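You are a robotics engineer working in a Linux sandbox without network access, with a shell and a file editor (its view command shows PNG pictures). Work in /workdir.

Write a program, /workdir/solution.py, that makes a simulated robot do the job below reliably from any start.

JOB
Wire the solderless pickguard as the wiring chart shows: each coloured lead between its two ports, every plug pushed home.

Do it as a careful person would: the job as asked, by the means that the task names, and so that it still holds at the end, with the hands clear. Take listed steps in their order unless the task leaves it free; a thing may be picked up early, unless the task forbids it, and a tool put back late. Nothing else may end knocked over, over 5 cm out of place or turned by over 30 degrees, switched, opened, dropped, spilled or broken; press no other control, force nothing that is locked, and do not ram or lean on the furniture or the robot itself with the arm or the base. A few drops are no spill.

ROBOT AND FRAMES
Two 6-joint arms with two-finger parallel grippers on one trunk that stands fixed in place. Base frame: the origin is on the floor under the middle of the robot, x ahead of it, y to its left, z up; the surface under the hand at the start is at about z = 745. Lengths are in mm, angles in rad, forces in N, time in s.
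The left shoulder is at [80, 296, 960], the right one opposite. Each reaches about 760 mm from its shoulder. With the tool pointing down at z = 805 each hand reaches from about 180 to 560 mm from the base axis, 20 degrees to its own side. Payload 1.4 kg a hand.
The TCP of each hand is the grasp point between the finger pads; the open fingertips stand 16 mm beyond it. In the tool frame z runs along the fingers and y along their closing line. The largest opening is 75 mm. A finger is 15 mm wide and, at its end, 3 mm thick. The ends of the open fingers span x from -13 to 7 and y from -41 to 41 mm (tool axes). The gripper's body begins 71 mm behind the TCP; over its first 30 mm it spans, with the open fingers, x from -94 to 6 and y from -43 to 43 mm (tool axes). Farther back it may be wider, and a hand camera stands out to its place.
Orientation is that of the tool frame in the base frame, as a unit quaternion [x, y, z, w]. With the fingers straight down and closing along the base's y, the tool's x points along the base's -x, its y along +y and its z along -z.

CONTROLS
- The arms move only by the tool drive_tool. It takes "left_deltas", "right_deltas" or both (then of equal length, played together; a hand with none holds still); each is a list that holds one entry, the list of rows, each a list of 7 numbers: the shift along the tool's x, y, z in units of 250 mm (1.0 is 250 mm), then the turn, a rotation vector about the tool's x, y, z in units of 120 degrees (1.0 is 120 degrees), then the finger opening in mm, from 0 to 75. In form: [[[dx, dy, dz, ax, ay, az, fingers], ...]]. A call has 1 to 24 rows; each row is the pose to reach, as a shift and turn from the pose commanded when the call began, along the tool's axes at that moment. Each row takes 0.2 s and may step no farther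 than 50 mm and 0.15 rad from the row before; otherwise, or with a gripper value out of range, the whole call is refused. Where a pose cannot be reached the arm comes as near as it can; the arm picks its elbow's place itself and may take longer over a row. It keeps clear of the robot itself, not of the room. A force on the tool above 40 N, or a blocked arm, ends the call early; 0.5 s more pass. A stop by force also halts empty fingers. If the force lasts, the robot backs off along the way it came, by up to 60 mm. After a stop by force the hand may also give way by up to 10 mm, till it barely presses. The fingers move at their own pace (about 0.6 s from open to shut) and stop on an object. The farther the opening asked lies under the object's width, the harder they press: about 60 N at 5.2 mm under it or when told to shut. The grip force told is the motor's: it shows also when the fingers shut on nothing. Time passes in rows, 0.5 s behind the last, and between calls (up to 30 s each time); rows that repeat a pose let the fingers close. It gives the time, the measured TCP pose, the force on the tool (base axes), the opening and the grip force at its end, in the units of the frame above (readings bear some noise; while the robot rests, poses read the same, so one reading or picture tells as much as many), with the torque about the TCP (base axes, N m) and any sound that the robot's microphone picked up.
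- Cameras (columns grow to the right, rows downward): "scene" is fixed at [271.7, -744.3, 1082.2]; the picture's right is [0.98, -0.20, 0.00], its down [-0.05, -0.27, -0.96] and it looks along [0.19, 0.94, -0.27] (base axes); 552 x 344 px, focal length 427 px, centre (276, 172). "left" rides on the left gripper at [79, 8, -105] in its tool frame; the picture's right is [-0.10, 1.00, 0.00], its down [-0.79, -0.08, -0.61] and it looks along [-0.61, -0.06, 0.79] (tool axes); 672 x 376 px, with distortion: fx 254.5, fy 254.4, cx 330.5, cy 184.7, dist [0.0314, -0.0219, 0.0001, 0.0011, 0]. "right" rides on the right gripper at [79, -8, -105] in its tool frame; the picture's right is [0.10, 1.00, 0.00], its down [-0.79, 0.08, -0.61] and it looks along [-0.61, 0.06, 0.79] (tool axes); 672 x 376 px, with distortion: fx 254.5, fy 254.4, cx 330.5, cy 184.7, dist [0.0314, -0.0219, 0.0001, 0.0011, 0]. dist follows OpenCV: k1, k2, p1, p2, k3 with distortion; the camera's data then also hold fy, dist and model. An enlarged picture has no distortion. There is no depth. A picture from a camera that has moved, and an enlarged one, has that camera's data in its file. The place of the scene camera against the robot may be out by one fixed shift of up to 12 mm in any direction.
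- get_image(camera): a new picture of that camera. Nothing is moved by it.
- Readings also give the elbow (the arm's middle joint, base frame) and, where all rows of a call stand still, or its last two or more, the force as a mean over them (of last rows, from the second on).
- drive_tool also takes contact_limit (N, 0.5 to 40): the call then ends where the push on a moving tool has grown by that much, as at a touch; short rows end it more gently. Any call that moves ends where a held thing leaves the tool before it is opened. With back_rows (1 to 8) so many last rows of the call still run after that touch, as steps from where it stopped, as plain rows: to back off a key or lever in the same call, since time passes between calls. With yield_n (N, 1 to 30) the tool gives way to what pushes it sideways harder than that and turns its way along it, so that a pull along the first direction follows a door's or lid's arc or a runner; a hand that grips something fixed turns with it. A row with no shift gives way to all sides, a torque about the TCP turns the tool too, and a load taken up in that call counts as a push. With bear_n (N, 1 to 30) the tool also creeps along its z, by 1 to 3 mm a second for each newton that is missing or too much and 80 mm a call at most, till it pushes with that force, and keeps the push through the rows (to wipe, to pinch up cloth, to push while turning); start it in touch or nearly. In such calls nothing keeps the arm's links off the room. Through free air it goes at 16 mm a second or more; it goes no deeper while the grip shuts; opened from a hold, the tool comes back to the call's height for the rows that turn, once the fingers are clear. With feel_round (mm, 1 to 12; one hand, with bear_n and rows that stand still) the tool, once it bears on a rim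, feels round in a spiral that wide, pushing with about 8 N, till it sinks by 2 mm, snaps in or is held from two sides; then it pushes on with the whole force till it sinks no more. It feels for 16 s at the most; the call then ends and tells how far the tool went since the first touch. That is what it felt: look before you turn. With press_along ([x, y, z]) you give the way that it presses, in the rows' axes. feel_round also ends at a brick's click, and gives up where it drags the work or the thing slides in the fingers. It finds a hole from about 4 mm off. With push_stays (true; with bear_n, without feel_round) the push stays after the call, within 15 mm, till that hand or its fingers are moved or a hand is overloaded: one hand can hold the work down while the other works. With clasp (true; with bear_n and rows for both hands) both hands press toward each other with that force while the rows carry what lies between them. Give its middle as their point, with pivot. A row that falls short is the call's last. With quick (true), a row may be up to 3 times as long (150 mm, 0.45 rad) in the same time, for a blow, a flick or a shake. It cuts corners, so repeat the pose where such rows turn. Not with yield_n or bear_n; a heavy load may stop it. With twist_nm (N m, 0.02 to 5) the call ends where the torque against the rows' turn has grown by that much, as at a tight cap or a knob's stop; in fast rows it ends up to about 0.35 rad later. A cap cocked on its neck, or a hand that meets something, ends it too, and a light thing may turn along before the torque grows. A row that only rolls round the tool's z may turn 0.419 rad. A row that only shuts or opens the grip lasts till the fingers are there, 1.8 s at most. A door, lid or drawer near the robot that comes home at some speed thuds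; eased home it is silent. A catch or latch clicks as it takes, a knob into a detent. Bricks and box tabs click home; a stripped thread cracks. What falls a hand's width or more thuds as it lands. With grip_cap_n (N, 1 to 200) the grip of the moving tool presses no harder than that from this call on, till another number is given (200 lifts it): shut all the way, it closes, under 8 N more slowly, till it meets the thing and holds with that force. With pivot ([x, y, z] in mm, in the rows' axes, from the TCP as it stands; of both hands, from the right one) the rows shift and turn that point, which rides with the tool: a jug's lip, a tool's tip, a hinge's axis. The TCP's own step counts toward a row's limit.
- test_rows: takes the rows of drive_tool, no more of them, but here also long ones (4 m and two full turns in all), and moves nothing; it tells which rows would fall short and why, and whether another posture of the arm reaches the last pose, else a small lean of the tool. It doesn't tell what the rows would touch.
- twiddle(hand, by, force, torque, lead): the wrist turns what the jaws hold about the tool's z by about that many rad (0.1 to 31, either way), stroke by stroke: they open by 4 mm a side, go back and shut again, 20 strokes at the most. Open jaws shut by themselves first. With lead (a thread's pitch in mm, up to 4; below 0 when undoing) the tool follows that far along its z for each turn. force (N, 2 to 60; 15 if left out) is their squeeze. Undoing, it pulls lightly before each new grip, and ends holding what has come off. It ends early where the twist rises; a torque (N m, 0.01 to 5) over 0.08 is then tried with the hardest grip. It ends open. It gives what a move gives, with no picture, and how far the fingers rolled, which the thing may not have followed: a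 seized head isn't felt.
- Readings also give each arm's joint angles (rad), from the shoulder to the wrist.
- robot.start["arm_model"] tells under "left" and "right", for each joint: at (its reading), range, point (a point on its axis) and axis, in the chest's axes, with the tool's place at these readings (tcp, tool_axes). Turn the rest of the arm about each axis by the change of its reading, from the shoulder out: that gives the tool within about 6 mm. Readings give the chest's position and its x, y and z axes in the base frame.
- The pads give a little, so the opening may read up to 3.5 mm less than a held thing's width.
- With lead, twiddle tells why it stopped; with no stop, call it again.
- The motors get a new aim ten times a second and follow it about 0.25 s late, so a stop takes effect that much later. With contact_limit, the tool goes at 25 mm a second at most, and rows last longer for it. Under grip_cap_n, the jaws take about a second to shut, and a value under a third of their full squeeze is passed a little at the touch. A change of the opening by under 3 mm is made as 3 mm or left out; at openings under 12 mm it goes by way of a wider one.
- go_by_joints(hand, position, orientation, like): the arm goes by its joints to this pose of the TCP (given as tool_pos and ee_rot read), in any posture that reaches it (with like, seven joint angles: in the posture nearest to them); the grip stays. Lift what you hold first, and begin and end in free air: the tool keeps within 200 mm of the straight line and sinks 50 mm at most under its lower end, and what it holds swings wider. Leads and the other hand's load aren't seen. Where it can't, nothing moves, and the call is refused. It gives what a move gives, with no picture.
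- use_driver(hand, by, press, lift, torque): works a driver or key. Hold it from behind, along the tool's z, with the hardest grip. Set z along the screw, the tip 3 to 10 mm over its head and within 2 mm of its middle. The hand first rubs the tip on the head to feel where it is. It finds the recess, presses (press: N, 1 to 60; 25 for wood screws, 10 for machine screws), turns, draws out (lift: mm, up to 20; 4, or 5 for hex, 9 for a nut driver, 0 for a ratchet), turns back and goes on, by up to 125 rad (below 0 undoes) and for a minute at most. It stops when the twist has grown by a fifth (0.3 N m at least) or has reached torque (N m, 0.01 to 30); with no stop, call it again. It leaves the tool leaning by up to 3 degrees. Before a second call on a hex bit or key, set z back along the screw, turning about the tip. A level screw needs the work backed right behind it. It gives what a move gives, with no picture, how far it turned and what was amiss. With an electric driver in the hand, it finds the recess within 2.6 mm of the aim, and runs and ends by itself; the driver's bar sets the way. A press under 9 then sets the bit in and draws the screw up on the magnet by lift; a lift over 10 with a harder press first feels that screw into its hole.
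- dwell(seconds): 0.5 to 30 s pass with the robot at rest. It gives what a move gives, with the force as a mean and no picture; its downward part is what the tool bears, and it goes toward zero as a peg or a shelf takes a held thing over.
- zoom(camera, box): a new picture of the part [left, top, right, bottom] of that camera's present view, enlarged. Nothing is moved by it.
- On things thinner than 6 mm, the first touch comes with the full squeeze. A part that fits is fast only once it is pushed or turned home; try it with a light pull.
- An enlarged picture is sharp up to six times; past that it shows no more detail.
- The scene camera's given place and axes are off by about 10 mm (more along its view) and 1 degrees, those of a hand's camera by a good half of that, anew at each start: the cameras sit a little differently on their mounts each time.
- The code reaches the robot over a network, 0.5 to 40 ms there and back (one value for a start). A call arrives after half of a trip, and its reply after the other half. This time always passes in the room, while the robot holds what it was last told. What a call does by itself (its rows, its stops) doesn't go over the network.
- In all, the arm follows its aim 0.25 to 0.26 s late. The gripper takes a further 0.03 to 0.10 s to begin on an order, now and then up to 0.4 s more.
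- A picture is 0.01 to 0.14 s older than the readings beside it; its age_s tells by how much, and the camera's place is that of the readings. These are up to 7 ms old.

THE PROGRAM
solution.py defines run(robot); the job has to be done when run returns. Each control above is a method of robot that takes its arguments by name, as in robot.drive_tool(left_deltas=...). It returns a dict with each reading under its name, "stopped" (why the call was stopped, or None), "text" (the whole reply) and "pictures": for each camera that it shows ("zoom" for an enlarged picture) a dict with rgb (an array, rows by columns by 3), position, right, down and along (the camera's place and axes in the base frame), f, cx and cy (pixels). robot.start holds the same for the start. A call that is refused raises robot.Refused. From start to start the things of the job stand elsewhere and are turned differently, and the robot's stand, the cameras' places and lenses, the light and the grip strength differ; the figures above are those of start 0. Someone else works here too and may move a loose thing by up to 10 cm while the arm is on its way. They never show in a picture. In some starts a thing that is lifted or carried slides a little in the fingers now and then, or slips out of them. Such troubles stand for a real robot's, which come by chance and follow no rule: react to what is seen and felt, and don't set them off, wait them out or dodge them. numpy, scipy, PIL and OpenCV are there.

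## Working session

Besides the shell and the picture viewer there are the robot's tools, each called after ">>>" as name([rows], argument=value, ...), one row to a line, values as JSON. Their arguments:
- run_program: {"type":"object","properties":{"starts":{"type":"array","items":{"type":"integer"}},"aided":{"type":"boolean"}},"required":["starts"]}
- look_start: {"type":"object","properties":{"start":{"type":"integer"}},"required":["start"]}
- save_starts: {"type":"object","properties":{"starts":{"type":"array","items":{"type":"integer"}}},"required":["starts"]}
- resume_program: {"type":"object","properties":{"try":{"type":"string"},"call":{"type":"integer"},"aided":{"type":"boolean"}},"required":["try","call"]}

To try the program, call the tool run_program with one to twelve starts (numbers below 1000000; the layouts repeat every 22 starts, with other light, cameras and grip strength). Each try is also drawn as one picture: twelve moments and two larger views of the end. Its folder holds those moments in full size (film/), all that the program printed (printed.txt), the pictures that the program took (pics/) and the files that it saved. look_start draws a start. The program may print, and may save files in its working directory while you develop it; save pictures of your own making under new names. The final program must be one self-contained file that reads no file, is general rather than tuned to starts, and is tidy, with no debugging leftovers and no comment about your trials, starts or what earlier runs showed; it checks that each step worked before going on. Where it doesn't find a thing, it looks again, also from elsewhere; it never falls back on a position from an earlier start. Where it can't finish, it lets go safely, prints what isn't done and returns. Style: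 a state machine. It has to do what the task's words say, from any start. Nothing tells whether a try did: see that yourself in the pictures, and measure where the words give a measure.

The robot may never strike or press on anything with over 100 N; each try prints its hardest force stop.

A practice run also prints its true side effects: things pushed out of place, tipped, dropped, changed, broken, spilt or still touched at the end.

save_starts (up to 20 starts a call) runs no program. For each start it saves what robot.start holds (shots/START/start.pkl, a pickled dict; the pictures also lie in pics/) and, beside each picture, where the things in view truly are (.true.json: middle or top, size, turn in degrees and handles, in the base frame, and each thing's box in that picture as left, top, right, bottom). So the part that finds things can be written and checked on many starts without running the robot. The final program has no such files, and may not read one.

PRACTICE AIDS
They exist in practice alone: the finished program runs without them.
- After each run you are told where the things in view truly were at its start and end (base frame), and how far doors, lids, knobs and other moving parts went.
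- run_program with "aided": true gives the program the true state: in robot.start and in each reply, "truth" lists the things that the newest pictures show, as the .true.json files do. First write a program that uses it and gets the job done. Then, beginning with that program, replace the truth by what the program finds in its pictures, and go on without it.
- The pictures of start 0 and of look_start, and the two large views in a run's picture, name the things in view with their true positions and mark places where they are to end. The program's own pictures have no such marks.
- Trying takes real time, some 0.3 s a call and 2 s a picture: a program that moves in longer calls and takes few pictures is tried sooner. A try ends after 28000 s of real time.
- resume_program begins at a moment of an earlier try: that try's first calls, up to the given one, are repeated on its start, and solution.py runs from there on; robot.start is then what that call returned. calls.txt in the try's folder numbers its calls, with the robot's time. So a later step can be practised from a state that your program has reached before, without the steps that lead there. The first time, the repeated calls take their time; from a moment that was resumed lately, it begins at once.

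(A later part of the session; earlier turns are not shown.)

```bash
cd /workdir/dev; cat geo.py model.py
```

```text
import numpy as np
import cv2
from scipy.optimize import linear_sum_assignment
from scipy.spatial.transform import Rotation as Rot

# ---------------------------------------------------------------------------
# Frames
# ---------------------------------------------------------------------------

DEGREE = np.pi / 180


def frame(R=None, p=(0, 0, 0)):
    T = np.eye(4)
    if R is not None:
        T[:3, :3] = R
    T[:3, 3] = p
    return T


def shift(x, y, z):
    return frame(p=(x, y, z))


def turn(axis, degrees):
    return frame(Rot.from_euler(axis, degrees, degrees=True).as_matrix())


def inv(T):
    return frame(T[:3, :3].T, -T[:3, :3].T @ T[:3, 3])


def apply(T, points):
    return np.asarray(points, float) @ T[:3, :3].T + T[:3, 3]


def twist(x):
    """The frame of a shift x[:3] and a rotation vector x[3:]."""
    return frame(Rot.from_rotvec(x[3:]).as_matrix(), x[:3])


def untwist(T):
    return np.r_[T[:3, 3], Rot.from_matrix(T[:3, :3]).as_rotvec()]


def blend(A, B, s):
    return A @ twist(untwist(inv(A) @ B) * s)


def unit(v):
    return v / np.maximum(np.linalg.norm(v, axis=-1, keepdims=True), 1e-9)


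def angle(A, B):
    return float(np.degrees(np.linalg.norm(untwist(inv(A) @ B)[3:])))


class Chain:
    """The six moving joints of one arm, in the base frame."""

    def __init__(self, model, reading):
        chest = frame(np.array(reading["chest axes"]).T, reading["chest position"])
        self.used = [i for i, (lo, hi) in enumerate(model["range"]) if hi > lo]
        self.at = np.array(model["at"])[self.used]
        self.low, self.high = np.array(model["range"])[self.used].T
        self.points = apply(chest, np.array(model["point"])[self.used])
        self.axes = unit(np.array(model["axis"])[self.used] @ chest[:3, :3].T)
        tool = Rot.from_matrix(np.array(model["tool_axes"]).T).as_matrix()
        self.tool = chest @ frame(tool, model["tcp"])
        self.cross = [np.cross(np.eye(3), a) for a in self.axes]

    def links(self, q):
        """The tool's frame, and a point and the direction of each joint's axis."""
        T, points, axes = np.eye(4), [], []
        for point, axis, K, a in zip(self.points, self.axes, self.cross, q - self.at):
            points.append(apply(T, point))
            axes.append(T[:3, :3] @ axis)
            R = np.eye(3) + np.sin(a) * K + (1 - np.cos(a)) * K @ K
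            T = T @ frame(R, point - R @ point)
        return T @ self.tool, np.array(points), np.array(axes)

    def forward(self, q):
        """The tool's frame, and its Jacobian in base axes."""
        T, points, axes = self.links(q)
        return T, np.vstack([np.cross(axes, T[:3, 3] - points).T, axes.T])

    def inverse(self, goal, q):
        """The joint angles, starting from q, that come nearest to a tool frame, and whether they reach it."""
        scale = np.array([1, 1, 1, 200, 200, 200])
        for _ in range(25):
            T, J = self.forward(q)
            miss = np.r_[goal[:3, 3] - T[:3, 3], Rot.from_matrix(goal[:3, :3] @ T[:3, :3].T).as_rotvec()] * scale
            if np.linalg.norm(miss) < 0.005:
                return q, True
            J = J * scale[:, None]
            step = np.linalg.solve(J.T @ J + 4 * np.eye(6), J.T @ miss)
            q = np.clip(q + step * min(1, 0.4 / np.abs(step).max()), self.low, self.high)
        return q, False

    def room(self, goal, q):
        """How far the joints are from their ends, and the elbow from straight, in rad; negative if out of reach."""
        q, reached = self.inverse(goal, q)
        return min(*(q - self.low), *(self.high - q), q[2] - 0.45) if reached else -1.0

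    def faults(self, q):
        """How the usual faults of a soft arm shift and turn the tool, in its own axes: one column each."""
        T, points, axes = self.links(q)
        masses = [(1.2, (points[1] + points[2]) / 2, 2), (1.2, (points[2] + points[3]) / 2, 3),
                  (0.5, points[3], 4), (1.0, apply(T, (-44, 0, -110)), 6)]
        torque = sum(kg * (np.cross(at - points, (0, 0, -0.00981)) * axes).sum(1) * (np.arange(6) < carriers)
                     for kg, at, carriers in masses)
        to_tool = np.kron(np.eye(2), T[:3, :3].T)
        J = to_tool @ np.vstack([np.cross(axes, T[:3, 3] - points).T, axes.T]) * DEGREE
        stand = to_tool @ np.block([[np.eye(3), -np.cross(np.eye(3), T[:3, 3] - (420, 0, 780))], [np.zeros((3, 3)), np.eye(3)]])
        return np.hstack([J * 1.5, J * torque * (0, 0.15, 0.25, 0.7, 1, 1), J * (q - self.at) * 0.3,
                          stand * (12, 12, 12, DEGREE, DEGREE, 3 * DEGREE), np.diag([4, 4, 4, DEGREE, DEGREE, DEGREE])])
from geo import *

# ---------------------------------------------------------------------------
# The parts, in mm. The board's frame has its origin on the bench top, midway
# between the two racks, with x along the racked leads and z up.
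# ---------------------------------------------------------------------------

PORTS = {
    "SELECTOR N": (-37, 99), "SELECTOR M": (-37, 71), "SELECTOR B": (-37, 43), "SELECTOR OUT": (-37, 15),
    "NECK": (20, 90), "MIDDLE": (20, 32), "BRIDGE": (20, -26),
    "VOLUME IN": (-20, -24), "VOLUME OUT": (-20, -52), "VOLUME TONE": (-53, -38),
    "TREBLE IN": (-57, -81), "TREBLE OUT": (-57, -109), "BASS": (-101, -123),
    "JACK SIG": (22, -106), "JACK 9V": (22, -134), "BATTERY": (64, -120),
}
CHART = {
    "white": ("NECK", "SELECTOR N"), "yellow": ("MIDDLE", "SELECTOR M"), "red": ("BRIDGE", "SELECTOR B"),
    "blue": ("SELECTOR OUT", "VOLUME IN"), "green": ("VOLUME TONE", "TREBLE IN"), "orange": ("TREBLE OUT", "BASS"),
    "purple": ("VOLUME OUT", "JACK SIG"), "black": ("BATTERY", "JACK 9V"),
}
COLOURS = {
    "white": (0.93, 0.93, 0.97), "yellow": (0.99, 0.82, 0.19), "red": (0.69, 0.19, 0.17), "blue": (0.22, 0.36, 0.68),
    "green": (0.26, 0.47, 0.25), "orange": (0.93, 0.49, 0.17), "purple": (0.43, 0.26, 0.53),
    "black": (0.22, 0.18, 0.17), "wood": (0.74, 0.57, 0.41),
}
CIRCUIT_BOARDS = [(-68, -26, 2, 112), (-79, -11, -65, -11), (-86, -46, -121, -69), (-120, -90, -140, -106),
                  (-9, 33, -147, -93)]
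RACK_ROWS, RACK_ENDS = (205, 243, 281, 319, -205, -243, -281, -319), (-80, 80)
PORT_TOP, DECK, RACK_TOP, BASE_TOP = 57.1, 46.65, 14.0, 10.0
RACK_HOLES = {f"rack {x:+d} {y:+d}": (x, y) for y in RACK_ROWS for x in RACK_ENDS}
HOLES = {**{name: np.array([*xy, PORT_TOP]) for name, xy in PORTS.items()},
         **{name: np.array([*xy, RACK_TOP]) for name, xy in RACK_HOLES.items()}}

# A plug's frame lies under its body, with x toward the cord and the nose down.
NOSE, BODY, CORD = 7.0, 17.0, 147.5
BOOT = np.array([7.5, 0.0, 12.0])

DARK, LIGHT, ANY = (0.33, 0.33, 0.33), (-0.33, -0.33, -0.33), (0.0, 0.0, 0.0)
GREEN, WHITE, WOOD = (1.0, -0.4, 0.0), (-0.7, 0.3, -0.3), (-0.6, 0.0, 1.2)
UP = np.array([0.0, 0.0, 1.0])


class Edges:
    """Points along edges. One shows where the eye is before its face `front` and behind its face `back`.

    `out` points away from the part, `round` is the edge's radius, and `colour` weighs the change of
    red, green and blue on the way out.
    """

    FIELDS = ("point", "along", "out", "front", "back", "round", "colour")

    def __init__(self, *arrays):
        for name, array in zip(self.FIELDS, arrays):
            setattr(self, name, np.asarray(array, float))

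    def __len__(self):
        return len(self.point)

    def __getitem__(self, which):
        return Edges(*(getattr(self, name)[which] for name in self.FIELDS))

    @classmethod
    def join(cls, parts):
        return cls(*(np.concatenate([getattr(part, name) for part in parts]) for name in cls.FIELDS))

    @classmethod
    def line(cls, a, b, out, colour, step, front=None, back=None, radius=0.0):
        a, b = np.array(a, float), np.array(b, float)
        n = max(1, round(np.linalg.norm(b - a) / step))
        points = a + (np.arange(n)[:, None] + 0.5) / n * (b - a)
        same = (unit(b - a), out, np.zeros(3) if front is None else front, np.zeros(3) if back is None else back)
        return cls(points, *(np.tile(v, (n, 1)) for v in same), np.full(n, radius), np.tile(colour, (n, 1)))

    @classmethod
    def rim(cls, x0, x1, y0, y1, z, colour, step, margin, side=0):
        """A level rectangle: all of it (side 0), or where its walls are hidden (1) or seen (-1)."""
        parts = []
        for a, b, out in (((x0, y0 + margin), (x0, y1 - margin), (-1, 0, 0)), ((x1, y0 + margin), (x1, y1 - margin), (1, 0, 0)),
                          ((x0 + margin, y0), (x1 - margin, y0), (0, -1, 0)), ((x0 + margin, y1), (x1 - margin, y1), (0, 1, 0))):
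            parts.append(cls.line((*a, z), (*b, z), out, colour, step, UP, side * np.array(out)))
        return cls.join(parts)

    @classmethod
    def box(cls, bounds, colour, step, radius=0.0, margin=0.7):
        """The outline of a box, from whichever side it is seen."""
        ends = np.reshape(bounds, (3, 2)) + [radius, -radius]
        parts = []
        for k in range(3):
            i, j = (k + 1) % 3, (k + 2) % 3
            for si, sj in ((0, 0), (0, 1), (1, 0), (1, 1)):
                a, b = np.zeros(3), np.zeros(3)
                a[[i, j, k]] = ends[i, si], ends[j, sj], ends[k, 0] + margin
                b[[i, j, k]] = ends[i, si], ends[j, sj], ends[k, 1] - margin
                m, n = np.eye(3)[i] * (2 * si - 1), np.eye(3)[j] * (2 * sj - 1)
                if b[k] > a[k]:
                    parts += [cls.line(a, b, m + n, colour, step, f, g, radius) for f, g in ((m, n), (n, m))]
        return cls.join(parts)

    def moved(self, T):
        R = T[:3, :3].T
        return Edges(apply(T, self.point), self.along @ R, self.out @ R, self.front @ R, self.back @ R,
                     self.round, self.colour)

    def seen_from(self, eye):
        view = eye - self.point
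        return self[((self.front * view).sum(1) >= 0) & ((self.back * view).sum(1) <= 0)]


def behind(points, eye, boxes, gap=1.5):
    """Which points have one of the boxes (rows of x0, x1, y0, y1, z0, z1) between them and the eye."""
    ray = eye - points + 1e-6
    start = (points + unit(ray) * gap)[:, None]
    t0, t1 = (boxes[:, 0::2] - start) / ray[:, None], (boxes[:, 1::2] - start) / ray[:, None]
    return (np.maximum(t0, t1).min(2) > np.maximum(np.minimum(t0, t1).max(2), 0)).any(1)


def board_model():
    """The edges of the fixed parts, and the boxes that may hide them."""
    edges, boxes = [], []
    for x, y in PORTS.values():
        boxes.append((x - 7.35, x + 7.35, y - 8.35, y + 8.35, DECK - 0.6, PORT_TOP))
        edges.append(Edges.box(boxes[-1], WHITE, 2.2, 0.6))
        edges.append(Edges.rim(x - 2.7, x + 2.7, y - 4.03, y + 4.03, PORT_TOP + 0.2, DARK, 0.9, 0.7))
    for x, y in RACK_HOLES.values():
        edges.append(Edges.rim(x - 3.25, x + 3.25, y - 4.75, y + 4.75, RACK_TOP, DARK, 1.2, 1.0))
    for outline in CIRCUIT_BOARDS:
        boxes.append((*outline, DECK - 1.6, DECK))
        edges.append(Edges.box(boxes[-1], GREEN, 3.5, margin=1.5))
    for name in ("NECK", "MIDDLE", "BRIDGE"):
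        y = PORTS[name][1]
        boxes.append((5, 79, y - 9, y + 9, DECK - 12, DECK))
        for s, x in ((-1, 10.8), (1, 73.2)):
            edges.append(Edges.line((11, y + 10 * s, DECK), (73, y + 10 * s, DECK), (0, s, 0), DARK, 4, UP, (0, s, 0)))
            for a in np.linspace(-1.3, 1.3, 8):
                out = np.array([s * np.cos(a), np.sin(a), 0])
                mid, half = (x, y, DECK) + 10 * out, np.cross(UP, out)
                edges.append(Edges.line(mid - half, mid + half, out, DARK, 4, UP, out))
    boxes.append((52, 117, -137, -103, BASE_TOP, DECK))
    edges.append(Edges.box(boxes[-1], DARK, 4, 1.0))
    for outline, top in (((-130, 122, -160, 160), BASE_TOP), ((-100, 100, 188, 336), RACK_TOP),
                         ((-100, 100, -336, -188), RACK_TOP)):
        boxes.append((*outline, 0, top))
        edges += [Edges.rim(*outline, top, WOOD, 4, 3, 1), Edges.rim(*outline, top, LIGHT, 4, 3, -1)]
    boxes += [(-75, 92, -68, 118, 31, 34), (-5, 29, -137, -103, BASE_TOP, DECK - 2)]
    return Edges.join(edges), np.array(boxes, float)


def finger_edges(opening):
    """The outline of the fingertips as the hand's camera sees it, in the tool's frame."""
    parts = []
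    for s in (-1, 1):
        y = s * opening / 2
        parts += [Edges.line((5, y, 16), (-4, y, 16), (0, -s, 0), DARK, 0.8),
                  Edges.line((-7, y + s * 0.1, 14), (-25, y + s * 0.1, -5), (0, -s, 0), DARK, 2),
                  Edges.line((6, y + s * 3.45, 13), (6, y + s * 7.1, -8), (0, s, 0), DARK, 1.2),
                  Edges.line((6.5, y + s * 0.7, 15.5), (6.5, y + s * 2.3, 15.5), (1, 0, 1), DARK, 0.25)]
    return Edges.join(parts)


def hand_hulls(opening):
    """Corner points of the two fingers and of the gripper's body, in the tool's frame."""
    finger = np.array([(7, 0, 16), (7, 3.5, 16), (-6, 0, 16), (-6, 3.5, 16), (7, 0, -55), (7, 21, -55),
                       (-75, 0, -55), (-75, 21, -55)]) + (0, opening / 2, 0)
    body = [(x, y, z) for x in (-94, 7) for y in (-60, 60) for z in (-52, -100)]
    return [finger, finger * (1, -1, 1), np.array(body, float)]


PLUG_BODY = Edges.join([Edges.box((-5, 5, -6, 6, 0, BODY - 0.2), ANY, 0.45, 1.0, 0.2),
                        Edges.rim(-4.45, 4.45, -5.45, 5.45, BODY, ANY, 0.45, 0.6, -1)])
PLUG_NOSE = Edges.box((-2, 2, -3.5, 3.5, -NOSE, 0), ANY, 0.25, 0.4, 0.3)


def standing_plug(eye):
    """The edges that show of a plug whose nose is in a hole."""
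    return PLUG_BODY.seen_from(eye)


def free_plug(eye):
    nose = PLUG_NOSE.seen_from(eye)
    hidden = behind(nose.point, eye, np.array([(-4.8, 4.8, -5.8, 5.8, 0, BODY)]), 0.1)
    return Edges.join([standing_plug(eye), nose[~hidden]])


def held_plug(eye):
    """The edges that show of a plug between the pads."""
    edges = free_plug(eye)
    return edges[(np.abs(edges.point[:, 1]) < 4.3) | (edges.point[:, 2] < 2)]
```

```bash
cd /workdir/dev; cat vision.py
```

```text
from model import *

# ---------------------------------------------------------------------------
# Pictures, and fitting known edges to them
# ---------------------------------------------------------------------------


class Shot:
    """One picture, free of distortion. `read` is the camera's frame by the robot's readings."""

    def __init__(self, picture):
        self.rgb = np.ascontiguousarray(picture["rgb"])
        self.f = float(picture["f"])
        self.centre = np.array([picture["cx"], picture["cy"]]) - 0.5
        if picture.get("dist") is not None:
            K = np.array([[self.f, 0, self.centre[0]], [0, self.f, self.centre[1]], [0, 0, 1]])
            self.rgb = cv2.undistort(self.rgb, K, np.array(picture["dist"], float))
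        axes = np.array([picture["right"], picture["down"], picture["along"]]).T
        self.read = frame(Rot.from_matrix(axes).as_matrix(), picture["position"])
        self.height, self.width = self.rgb.shape[:2]
        self.smooth = cv2.GaussianBlur(self.rgb.astype(np.float32), (0, 0), 0.7)
        self.covered = np.zeros((self.height, self.width), np.uint8)
        self.known_slopes = {}

    def slopes(self, step):
        """The change of colour along the columns and the rows, over about so many pixels."""
        if step not in self.known_slopes:
            image = cv2.GaussianBlur(self.smooth, (0, 0), 0.7 * step)
            self.known_slopes[step] = [cv2.Sobel(image, -1, *d) * float(0.5 + 0.5 * step) for d in ((1, 0), (0, 1))]
        return self.known_slopes[step]

    def project(self, points):
        """Pixels of points given in the camera's frame."""
        return points[..., :2] / np.maximum(points[..., 2:], 1.0) * self.f + self.centre

    def rays(self, pixels):
        flat = (np.asarray(pixels, float) - self.centre) / self.f
        return np.concatenate([flat, np.ones_like(flat[..., :1])], -1)

    def inside(self, pixels, border=3):
        return ((pixels >= border) & (pixels < (self.width - 1 - border, self.height - 1 - border))).all(-1)

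    def silhouette(self, hulls, grow=0.0):
        """The mask of convex bodies, each given by its corners in the camera's frame."""
        mask = np.zeros_like(self.covered)
        for hull in hulls:
            corners = cv2.convexHull(np.round(self.project(hull) * 8).clip(-2e5, 2e5).astype(np.int32))
            cv2.fillConvexPoly(mask, corners, 1, shift=3)
            if grow >= 1:
                cv2.polylines(mask, [corners], True, 1, int(2 * grow), shift=3)
        return mask

    def sample(self, image, pixels):
        pixels = np.asarray(pixels, np.float32)
        return cv2.remap(image, pixels[..., 0], pixels[..., 1], cv2.INTER_LINEAR, borderMode=cv2.BORDER_REPLICATE)


class Trace:
    """Edges as they should lie in a picture whose camera has the given frame among them."""

    def __init__(self, shot, edges, camera):
        edges = edges.moved(inv(camera))
        pixels = shot.project(edges.point)
        keep = (edges.point[:, 2] > 20) & shot.inside(pixels)
        at = np.round(pixels[keep]).astype(int)
        keep[keep] = shot.covered[at[:, 1], at[:, 0]] == 0
        self.shot, self.edges, pixels = shot, edges[keep], pixels[keep]
        point = self.edges.point
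        along = unit(shot.project(point + 0.1 * self.edges.along) - pixels)
        normal = along[:, ::-1] * (1, -1)
        outward = ((shot.project(point + 0.1 * self.edges.out) - pixels) * normal).sum(1, keepdims=True)
        self.normal = normal * np.where(outward < 0, -1, 1)
        scale = shot.f / point[:, 2:]
        self.pixels = pixels + self.normal * self.edges.round[:, None] * scale
        pull = np.c_[self.normal, -(self.normal * point[:, :2]).sum(1) / point[:, 2]] * scale
        self.slope = np.c_[-pull, np.cross(pull, point)]

    def __len__(self):
        return len(self.pixels)

    def search(self, reach):
        """How far out the picture's edge lies at each point, in pixels, and how clear it is (0 to 1)."""
        steps = np.arange(-reach - 1, reach + 1.01, 0.5)
        across = self.pixels[:, None] + self.normal[:, None] * steps[:, None]
        side = self.normal[:, None, ::-1] * (1, -1)
        profile = sum(self.shot.sample(self.shot.smooth, across + k * side) for k in (-1, 0, 1)) / 3
        change = profile[:, 2:] - profile[:, :-2]
        colour = self.edges.colour[:, None]
        score = np.where(colour.any(2), (change * colour).sum(2), np.linalg.norm(change, axis=2) / 1.7)
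        steps, rows = steps[1:-1], np.arange(len(self))
        best = (score * np.exp(-0.5 * (steps / reach) ** 2))[:, 1:-1].argmax(1) + 1
        for _ in range(2):
            best = np.clip(best + (score[rows, best + 1] > score[rows, best]) * 1
                           - (score[rows, best - 1] > score[rows, best]), 1, len(steps) - 2)
        a, b, c = (score[rows, best + k] for k in (-1, 0, 1))
        peak = (b >= a) & (b >= c)
        offset = steps[best] + peak * 0.25 * (a - c) / np.minimum(a - 2 * b + c, -1e-6)
        return offset, peak * np.clip((b - 2.5) / 10, 0, 1)

    def match(self, reach, step):
        """How well the edges can be laid on the picture's by a shift of up to `reach` pixels, and that shift."""
        gx, gy = self.shot.slopes(step)
        some = slice(None, None, len(self) // 400 + 1)
        shifts = np.mgrid[-reach:reach + 0.1:step, -reach:reach + 0.1:step].reshape(2, -1).T
        at = self.pixels[some] + shifts[:, None]
        normal, colour = self.normal[some].astype(np.float32), self.edges.colour[some].astype(np.float32)
        change = self.shot.sample(gx, at) * normal[:, :1] + self.shot.sample(gy, at) * normal[:, 1:]
        score = np.where(colour.any(1), (change * colour).sum(2), np.linalg.norm(change, axis=2) / 1.7)
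        score = np.tanh(score / 60).mean(1)
        return score.max(), shifts[score.argmax()]

    def best_shift(self, reach):
        return self.match(reach, max(1.0, reach / 14))[1]


def doubt(pivot, mm, degrees):
    """The information of a camera frame that is known to `mm` at the frame `pivot` and to `degrees` about it."""
    back = inv(pivot)
    R, p = back[:3, :3], back[:3, 3]
    A = np.block([[R, np.cross(np.eye(3), p) @ R], [np.zeros((3, 3)), R]])
    sigma = np.r_[np.broadcast_to(mm, 3), np.radians(np.broadcast_to(degrees, 3))]
    return A.T @ (A / sigma[:, None] ** 2)


class Fit:
    """The camera frame that lays edges(eye) on the pictures, near a prior frame with the given information."""

    def __init__(self, shots, edges, prior, information, reaches, start=None):
        self.camera = prior if start is None else start
        self.good, self.count, self.information = 0.0, 0, information
        for reach in reaches:
            visible = edges(self.camera[:3, 3])
            traces = [t for t in (Trace(shot, visible, self.camera) for shot in shots) if len(t)]
            if not traces:
                break
            offset, clear = np.hstack([trace.search(reach) for trace in traces])
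            slope = np.vstack([trace.slope for trace in traces])
            pull = information @ untwist(inv(self.camera) @ prior)
            step = np.zeros(6)
            for width in (1.0, 0.7, 0.5, 0.4, 0.33, 0.33):
                miss = offset - slope @ step
                weight = clear / (1 + (miss / (width * reach)) ** 2) ** 2
                self.information = (slope.T * weight) @ slope + information
                step = np.linalg.solve(self.information, (slope.T * weight) @ offset + pull)
            self.camera = self.camera @ twist(step)
            self.good, self.count = float(((clear > 0.1) & (np.abs(miss) < 0.9)).sum()), len(miss)
            self.traces, self.miss, self.clear = traces, miss, clear

    @property
    def share(self):
        return self.good / max(self.count, 1)

    def spread(self, point):
        """How unsure the place of a point (given in the camera's frame) is, in mm."""
        A = np.c_[np.eye(3), -np.cross(np.eye(3), point)]
        return float(np.sqrt(np.trace(A @ np.linalg.solve(self.information, A.T))))


def slid(camera, shot, pixels, depth):
    """The camera frame, moved so that things at that depth shift by so many pixels."""
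    return camera @ shift(*(-np.asarray(pixels) * depth / shot.f), 0)
```

```bash
cd /workdir/dev; cat hand.py bench.py
```

```text
from vision import *

# ---------------------------------------------------------------------------
# One arm with its gripper and camera
# ---------------------------------------------------------------------------


class Trouble(Exception):
    """A step did not work."""


def pointing(place, lean=0.0, yaw=0.0):
    """The tool frame with the fingers down, leaning away from the robot by `lean` degrees."""
    return shift(*place) @ turn("z", yaw) @ turn("y", 180 - lean)


def play(moves, **options):
    """Play a row for each aim in `moves`, a list of aims for each hand."""
    lead = next(iter(moves))
    for first in range(0, len(moves[lead]), 24):
        parts = {hand: aims[first:first + 24] for hand, aims in moves.items()}
        rows = {f"{hand.name}_deltas": [[hand.row(aim) for aim in part]] for hand, part in parts.items()}
        reply = lead.robot.drive_tool(**rows, **options)
        for hand in lead.bench.hands:
            hand.take(reply)
        lead.bench.sounds += " ".join(line for line in reply["text"].split("\n") if line.startswith("heard"))
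        for hand, part in parts.items():
            hand.aim = hand.read.copy() if reply["stopped"] else part[-1]
        lead.bench.note('drive', lead, reply=reply)  # DEV
        if reply["stopped"]:
            raise Trouble(f"the {lead.name} hand was stopped: {reply['stopped']}")


def rows_through(moves, pace):
    """Fill in rows between the aims, as many for each hand."""
    rows = {hand: [] for hand in moves}
    for aims in zip(*moves.values()):
        starts = [rows[hand][-1] if rows[hand] else hand.aim for hand in moves]
        steps = np.array([untwist(inv(start) @ aim) for start, aim in zip(starts, aims)])
        n = int((np.linalg.norm(steps.reshape(-1, 2, 3), axis=2) / (pace, 0.11)).max()) + 1
        for hand, start, aim in zip(moves, starts, aims):
            rows[hand] += [blend(start, aim, (k + 1) / n) for k in range(n)]
    return rows


def go_together(moves, pace=25.0, **options):
    """Take one hand or both through free air along poses."""
    play(rows_through({hand: [hand.aim_for(pose) for pose in poses] for hand, poses in moves.items()}, pace), **options)
    for hand in moves:
        hand.note_lag(0.4)
        hand.creeps = 0


class Hand:
    """Frames are in the board's frame, except `read` and `aim`, which are the robot's own figures."""

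    MAX_LAG = np.array([10, 10, 10, 0.05, 0.05, 0.05])
    NOISE = np.array([0.8, 0.8, 0.8, 0.0044, 0.0044, 0.0044])
    PLAY = np.array([0.01, 0.004, 0.004, 0.008, 0.018, 0.018])

    def __init__(self, robot, name, bench):
        self.robot, self.name, self.bench = robot, name, bench
        self.side = 1 if name == "left" else -1
        self.chain = Chain(robot.start["arm_model"][name], robot.start)
        self.take(robot.start)
        self.aim, self.opening, self.lag, self.creeps = self.read.copy(), 75.0, np.zeros(6), 0
        self.given_mount = self.mount = inv(self.read) @ Shot(robot.start["pictures"][name]).read
        self.mount_share = 0.3
        self.fixes, self.fault_sizes, self.latest = [], np.zeros(30), (np.zeros(3), np.zeros(6))
        self.plug, self.hold, self.square = None, None, False
        self.wide, self.close = None, None

    @property
    def other(self):
        return next(hand for hand in self.bench.hands if hand is not self)

    def take(self, reply):
        get = lambda key: reply[f"{self.name}_{key}"]
        self.read = frame(Rot.from_quat(get("ee_rot")).as_matrix(), get("tool_pos"))
        self.width, self.force = get("gripper_width"), np.array(get("wrist_force"))
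        self.joints = np.array(get("joint angles"))[self.chain.used]

    # The readings are some millimetres and degrees out. Each fix by the camera tells by how much.
    # The arm's faults are estimated from all fixes, and what they leave unexplained holds near the last one.

    def error(self, read, q):
        at, rest = self.latest
        return twist(self.chain.faults(q) @ self.fault_sizes + rest * np.exp(-np.sum((read[:3, 3] - at) ** 2) / 70 ** 2))

    def learn(self, pose, keep=True):
        at, faults = self.read[:3, 3].copy(), self.chain.faults(self.joints)
        error = untwist(inv(self.bench.base @ self.read) @ pose)
        if keep:
            self.fixes = [fix for fix in self.fixes if np.linalg.norm(fix[0] - at) > 12]
            self.fixes.append((at, faults / self.NOISE[:, None], error / self.NOISE))
            A, b = np.vstack([fix[1] for fix in self.fixes]), np.hstack([fix[2] for fix in self.fixes])
            weight = np.ones(len(b))
            for _ in range(3):
                self.fault_sizes = np.linalg.solve((A.T * weight) @ A + np.eye(A.shape[1]), (A.T * weight) @ b)
                weight = 1 / (1 + ((A @ self.fault_sizes - b) / 3) ** 2)
        self.latest = at, error - faults @ self.fault_sizes

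    @property
    def pose(self):
        return self.bench.base @ self.read @ self.error(self.read, self.joints)

    def reading_for(self, pose):
        plain, q = inv(self.bench.base) @ pose, self.joints
        read = plain @ inv(self.error(self.read, q))
        for _ in range(2):
            q = self.chain.inverse(read, q)[0]
            read = plain @ inv(self.error(read, q))
        return read

    def room(self, pose):
        return self.chain.room(self.reading_for(pose), self.joints)

    # Moving. The soft joints come to rest short of their aim, by `lag`.

    def aim_for(self, pose):
        return self.reading_for(pose) @ twist(self.lag)

    def note_lag(self, gain):
        self.lag += gain * np.clip(untwist(inv(self.read) @ self.aim) - self.lag, -self.MAX_LAG, self.MAX_LAG)

    def row(self, aim):
        step = untwist(inv(self.aim) @ aim) / ([250] * 3 + [2 * np.pi / 3] * 3)
        return [*map(float, step), self.opening]

    def go(self, poses, opening=None, pace=25.0, **options):
        self.opening = self.opening if opening is None else float(opening)
        go_together({self: poses}, pace, **options)

    def go_base(self, poses, opening=None, pace=40.0):
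        self.go([self.bench.base @ pose for pose in poses], opening, pace)

    def grip(self, opening):
        self.opening = float(opening)
        play({self: [self.aim] * 3})

    def upward(self, mm):
        """The shift that takes an aim up by so much."""
        return shift(*(self.read[:3, :3] @ self.pose[2, :3] * mm))

    def rise(self, mm, pace=2.0):
        play(rows_through({self: [self.upward(mm) @ self.aim]}, pace))

    def creep(self, pose, beyond=0.0):
        """Come down to a pose close by, and `beyond` it, with the play of each joint always taken up the same way."""
        aim = self.aim_for(pose)
        q = self.chain.inverse(aim, self.joints)[0]
        J = self.chain.forward(q)[1]
        lift = np.linalg.lstsq(J, (0, 0, 6, 0, 0, 0), rcond=None)[0].clip(-0.05, 0.05)
        back = lift + self.PLAY * (1, *np.sign(lift[1:4]), -np.sign(J[:3, 0] @ J[:3, 4]), 1)
        near = [aim @ inv(self.chain.forward(q)[0]) @ self.chain.forward(q + k * back)[0] for k in (1, 0.7, 0.45, 0.25, 0.1, 0)]
        down = [self.upward(-mm) @ aim for mm in np.linspace(0, beyond, int(np.ceil(beyond / 1.5)) + 1)[1:]]
        play({self: rows_through({self: near[:1]}, 8)[self] + near + down})
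        if not beyond:
            self.creeps += 1
            self.note_lag(1 / min(self.creeps, 5))

    # Looking

    def shot(self, point=None, zoom=1.0):
        """A picture, enlarged about a point given in the tool's frame."""
        box = np.array([0, 0, 672, 376])
        if point is not None:
            seen, half = apply(inv(self.mount), point), np.array([336, 189]) / zoom
            middle = np.clip(seen[:2] / seen[2] * 254.5 + (330.5, 184.7), half, box[2:] - half)
            box = np.r_[middle - half, middle + half]
        picture = self.robot.zoom(camera=self.name, box=[int(v) for v in box])["pictures"]["zoom"]
        shot = Shot(picture)
        shot.picture = picture  # DEV
        return self.mask(shot)

    def mask(self, shot, margin=1.2):
        """Mark where the grippers hide the view; the margin is in mm at the fingertips."""
        hulls = [apply(inv(self.mount), hull) for hull in hand_hulls(self.width)]
        beside = inv(self.pose @ self.mount) @ self.other.pose
        if np.linalg.norm(beside[:3, 3]) < 260:
            hulls += [hull for hull in (apply(beside, h) for h in hand_hulls(self.other.width)) if hull[:, 2].min() > 10]
        shot.covered = shot.silhouette(hulls, margin * shot.f / 145)
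        return shot

    def calibrate(self):
        """Find the camera's place on the gripper from the look of the fingertips. Tells whether they showed well."""
        shot, edges, fits = self.shot((0, 0, 8), 2.2), finger_edges(self.width), []
        shot.covered[:] = 0
        for depth in range(-18, 19, 6):
            start = self.given_mount @ shift(0, 0, depth)
            start = slid(start, shot, Trace(shot, edges, start).best_shift(shot.f * 0.1), 140 - depth)
            fits.append(Fit([shot], lambda eye: edges, self.given_mount, doubt(np.eye(4), 10, 0.7), (6, 4, 3, 2, 2), start))
        best = max(fits, key=lambda fit: fit.good)
        self.bench.note('calibrate', self, fit=best)  # DEV
        if best.share > self.mount_share:
            self.mount, self.mount_share = best.camera, best.share
        return best.share > 0.75

    def fit_board(self, prior, information, reach, step, variants):
        """The best fit of the board to the wide picture, searched within `reach` pixels of each variant of the prior."""
        starts = []
        for camera in (prior @ variant for variant in variants):
            trace = Trace(self.wide, self.bench.edges(camera[:3, 3]), camera)
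            if len(trace) < 60:
                raise Trouble(f"the {self.name} camera does not face the board")
            score, pixels = trace.match(reach, step)
            starts.append((score, slid(camera, self.wide, pixels, np.median(trace.edges.point[:, 2]))))
        fits = [Fit([self.wide], self.bench.edges, prior, information, (7, 5, 4, 3, 2, 2), start)
                for _, start in sorted(starts, key=lambda item: -item[0])[:4]]
        return max(fits, key=lambda fit: fit.share)

    def fix(self, close=None, keep=True):
        """Find the tool's pose from a picture of the board; with `close`, also from an enlarged one about that point."""
        self.wide, prior = self.shot(), self.pose @ self.mount
        information = doubt(inv(self.mount), 4, 1.5)
        fit = self.fit_board(prior, information, 8, 1, [np.eye(4)])
        if fit.share < 0.62:
            information = doubt(inv(self.mount), 15, 4)
            variants = [shift(0, 0, depth) @ turn("z", roll) for depth in (-15, 0, 15) for roll in (-4, 0, 4)]
            fit = max(fit, self.fit_board(prior, information, 45, 3, variants), key=lambda fit: fit.share)
        if fit.share < 0.48:
            self.bench.note('lost', self, fit=fit)  # DEV
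            raise Trouble(f"the {self.name} camera does not recognise the board")
        if close is not None:
            self.close = self.shot(close, 5.5)
            fit = Fit([self.wide, self.close], self.bench.edges, prior, information, (4, 3, 2, 2), fit.camera)
        self.bench.note('fix', self, fit=fit, prior=prior, close=close)  # DEV
        self.learn(fit.camera @ inv(self.mount), keep)
from hand import *

# ---------------------------------------------------------------------------
# What is known of the bench
# ---------------------------------------------------------------------------


class Plug:
    """`facing` is 1 where the cord leaves along the board's x, and -1 where it leaves against it."""

    def __init__(self, colour, facing, hole=None):
        self.colour, self.facing, self.hole = colour, facing, hole

    def frame_in(self, hole, height=0.0):
        return shift(*(HOLES[hole] + height * UP)) @ turn("z", 90 - 90 * self.facing)


class Bench:
    def __init__(self):
        self.base = np.eye(4)
        self.hands, self.plugs, self.sounds = [], [], ""
        self.fixed_edges, self.fixed_boxes = board_model()
        self.plug_edges = Edges.box((-5, 5, -6, 6, 0, BODY), ANY, 2.0, 1.0)
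        self.note = lambda *a, **k: None  # DEV

    def partner(self, plug):
        return next(other for other in self.plugs if other.colour == plug.colour and other is not plug)

    def boxes(self):
        plugs = [np.repeat(HOLES[plug.hole], 2) + (-5, 5, -6, 6, 0, BODY) for plug in self.plugs if plug.hole]
        return np.vstack([self.fixed_boxes, *plugs])

    def edges(self, eye):
        """The edges that show from a place."""
        plugs = [self.plug_edges.moved(shift(*HOLES[plug.hole])) for plug in self.plugs if plug.hole]
        edges = Edges.join([self.fixed_edges, *plugs]).seen_from(eye)
        surface = edges.point + unit(edges.out) * (edges.round[:, None] + 0.2)
        return edges[~behind(surface, eye, self.boxes())]

    def clear_height(self, places, reach=14.0):
        """The top of whatever stands within `reach` of each place."""
        boxes, xy = self.boxes(), np.asarray(places)[:, None, :2]
        gap = np.linalg.norm(np.maximum(0, np.maximum(boxes[:, [0, 2]] - xy, xy - boxes[:, [1, 3]])), axis=2)
        return np.where(gap < reach, boxes[:, 5], 0).max(1)


def board_candidates(shot):
    """Likely frames of the board in the base frame, from the pattern of its green circuit boards."""
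    cell, level = 3.0, 745 + DECK
    x, y = np.mgrid[100:760:cell, -450:450:cell]
    seen = apply(inv(shot.read), np.stack([x, y, np.full_like(x, level)], -1))
    pixels = shot.project(seen)
    rgb = shot.sample(shot.smooth, pixels) / np.median(shot.smooth.max(2))
    visible = shot.inside(pixels) & (seen[..., 2] > 50) & (shot.sample(shot.covered, pixels) == 0)
    green = np.clip(((rgb[..., 1] - rgb[..., 0]) / (rgb.sum(2) + 0.15) - 0.02) * 12, 0, 1)
    evidence = np.where(visible, green - 0.3, 0).astype(np.float32)
    found = []
    for yaw in range(-24, 25, 4):
        grid = np.mgrid[-60:61, -60:61].transpose(1, 2, 0) * cell @ turn("z", yaw)[:2, :2]
        u, v = grid[..., 0], grid[..., 1]
        pattern = np.any([(u > a) & (u < b) & (v > c) & (v < d) for a, b, c, d in CIRCUIT_BOARDS], 0).astype(np.float32)
        pattern -= 0.7 * cv2.GaussianBlur(pattern, (0, 0), 5)
        score = cv2.filter2D(evidence, -1, pattern, borderType=cv2.BORDER_CONSTANT)
        at = np.unravel_index(score.argmax(), score.shape)
        found.append((score[at], shift(x[at], y[at], level - DECK) @ turn("z", yaw)))
    return [board for _, board in sorted(found, key=lambda item: -item[0])[:3]]


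def find_board(shot, bench):
    """The best fit of the board's edges to a picture taken from above."""
    fits = []
    for board in board_candidates(shot):
        for rise in (-14, 0, 14):
            camera = inv(board) @ shot.read
            middle = apply(inv(camera), (-45, -20, DECK))
            camera = camera @ shift(*(-unit(middle) * rise))
            trace = Trace(shot, bench.edges(camera[:3, 3]), camera)
            if len(trace) > 300:
                start = slid(camera, shot, trace.best_shift(7), middle[2])
                fits.append(Fit([shot], bench.edges, camera, doubt(shift(*middle), 15, 5), (7, 6, 5, 4, 3, 3, 2, 2), start))
                if fits[-1].share > 0.66:
                    return fits[-1]
    return max((fit for fit in fits if fit.share > 0.5), key=lambda fit: fit.good, default=None)


def colour_at(shot, camera, points):
    """The middle colour that a picture shows at some points; None if most are hidden."""
    seen = apply(inv(camera), points)
    pixels = shot.project(seen)[None]
    shown = (seen[:, 2] > 30) & shot.inside(pixels)[0] & (shot.sample(shot.covered, pixels)[0] == 0)
    return np.median(shot.sample(shot.smooth, pixels)[0, shown], 0) if shown.mean() > 0.3 else None


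def white_of(hand):
    """The colour of the ports' white tops in the hand's last wide picture."""
    rims = [HOLES[port] + (x, y, 0) for port in PORTS for x, y in ((-6, -6), (-6, 6), (-5, 0), (0, 7), (0, -7))]
    camera = hand.pose @ hand.mount
    colours = [colour_at(hand.wide, camera, points) for points in np.reshape(rims, (len(PORTS), -1, 3))]
    return np.percentile([colour for colour in colours if colour is not None], 60, axis=0)


def unlike(rgb, colour):
    """How far colours, as shares of white, are from a named one, in usual deviations."""
    rgb, known = np.maximum(rgb, 0.02), np.array(COLOURS[colour])
    total = rgb.sum(-1)
    hue = np.linalg.norm(rgb / total[..., None] - known / known.sum(), axis=-1)
    return np.hypot(hue / 0.035, np.log(total / known.sum()) / 0.35)


def read_racks(hands):
    """The colour of the lead in each row of the racks; None if too many rows are hidden."""
    inside = np.mgrid[-2:3:2, -2:3:2, 7:14:3].reshape(3, -1).T
    names, cost, whites = list(CHART), np.zeros((len(RACK_ROWS), len(CHART))), [white_of(hand) for hand in hands]
    for row, y in enumerate(RACK_ROWS):
        hand, white = hands[y < 0], whites[y < 0]
        seen = [colour_at(hand.wide, hand.pose @ hand.mount, inside + (x, y, RACK_TOP)) for x in RACK_ENDS]
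        seen = [rgb / white for rgb in seen if rgb is not None]
        if seen:
            rgb = max(seen, key=lambda rgb: unlike(rgb, "wood"))
            cost[row] = [min(unlike(rgb, name), 6) for name in names]
    rows, columns = linear_sum_assignment(cost)
    hands[0].bench.note('colours', cost=np.round(cost[rows, columns], 1), names=[names[column] for column in columns])  # DEV
    return [names[column] for column in columns] if (~cost.any(1)).sum() < 2 else None
```

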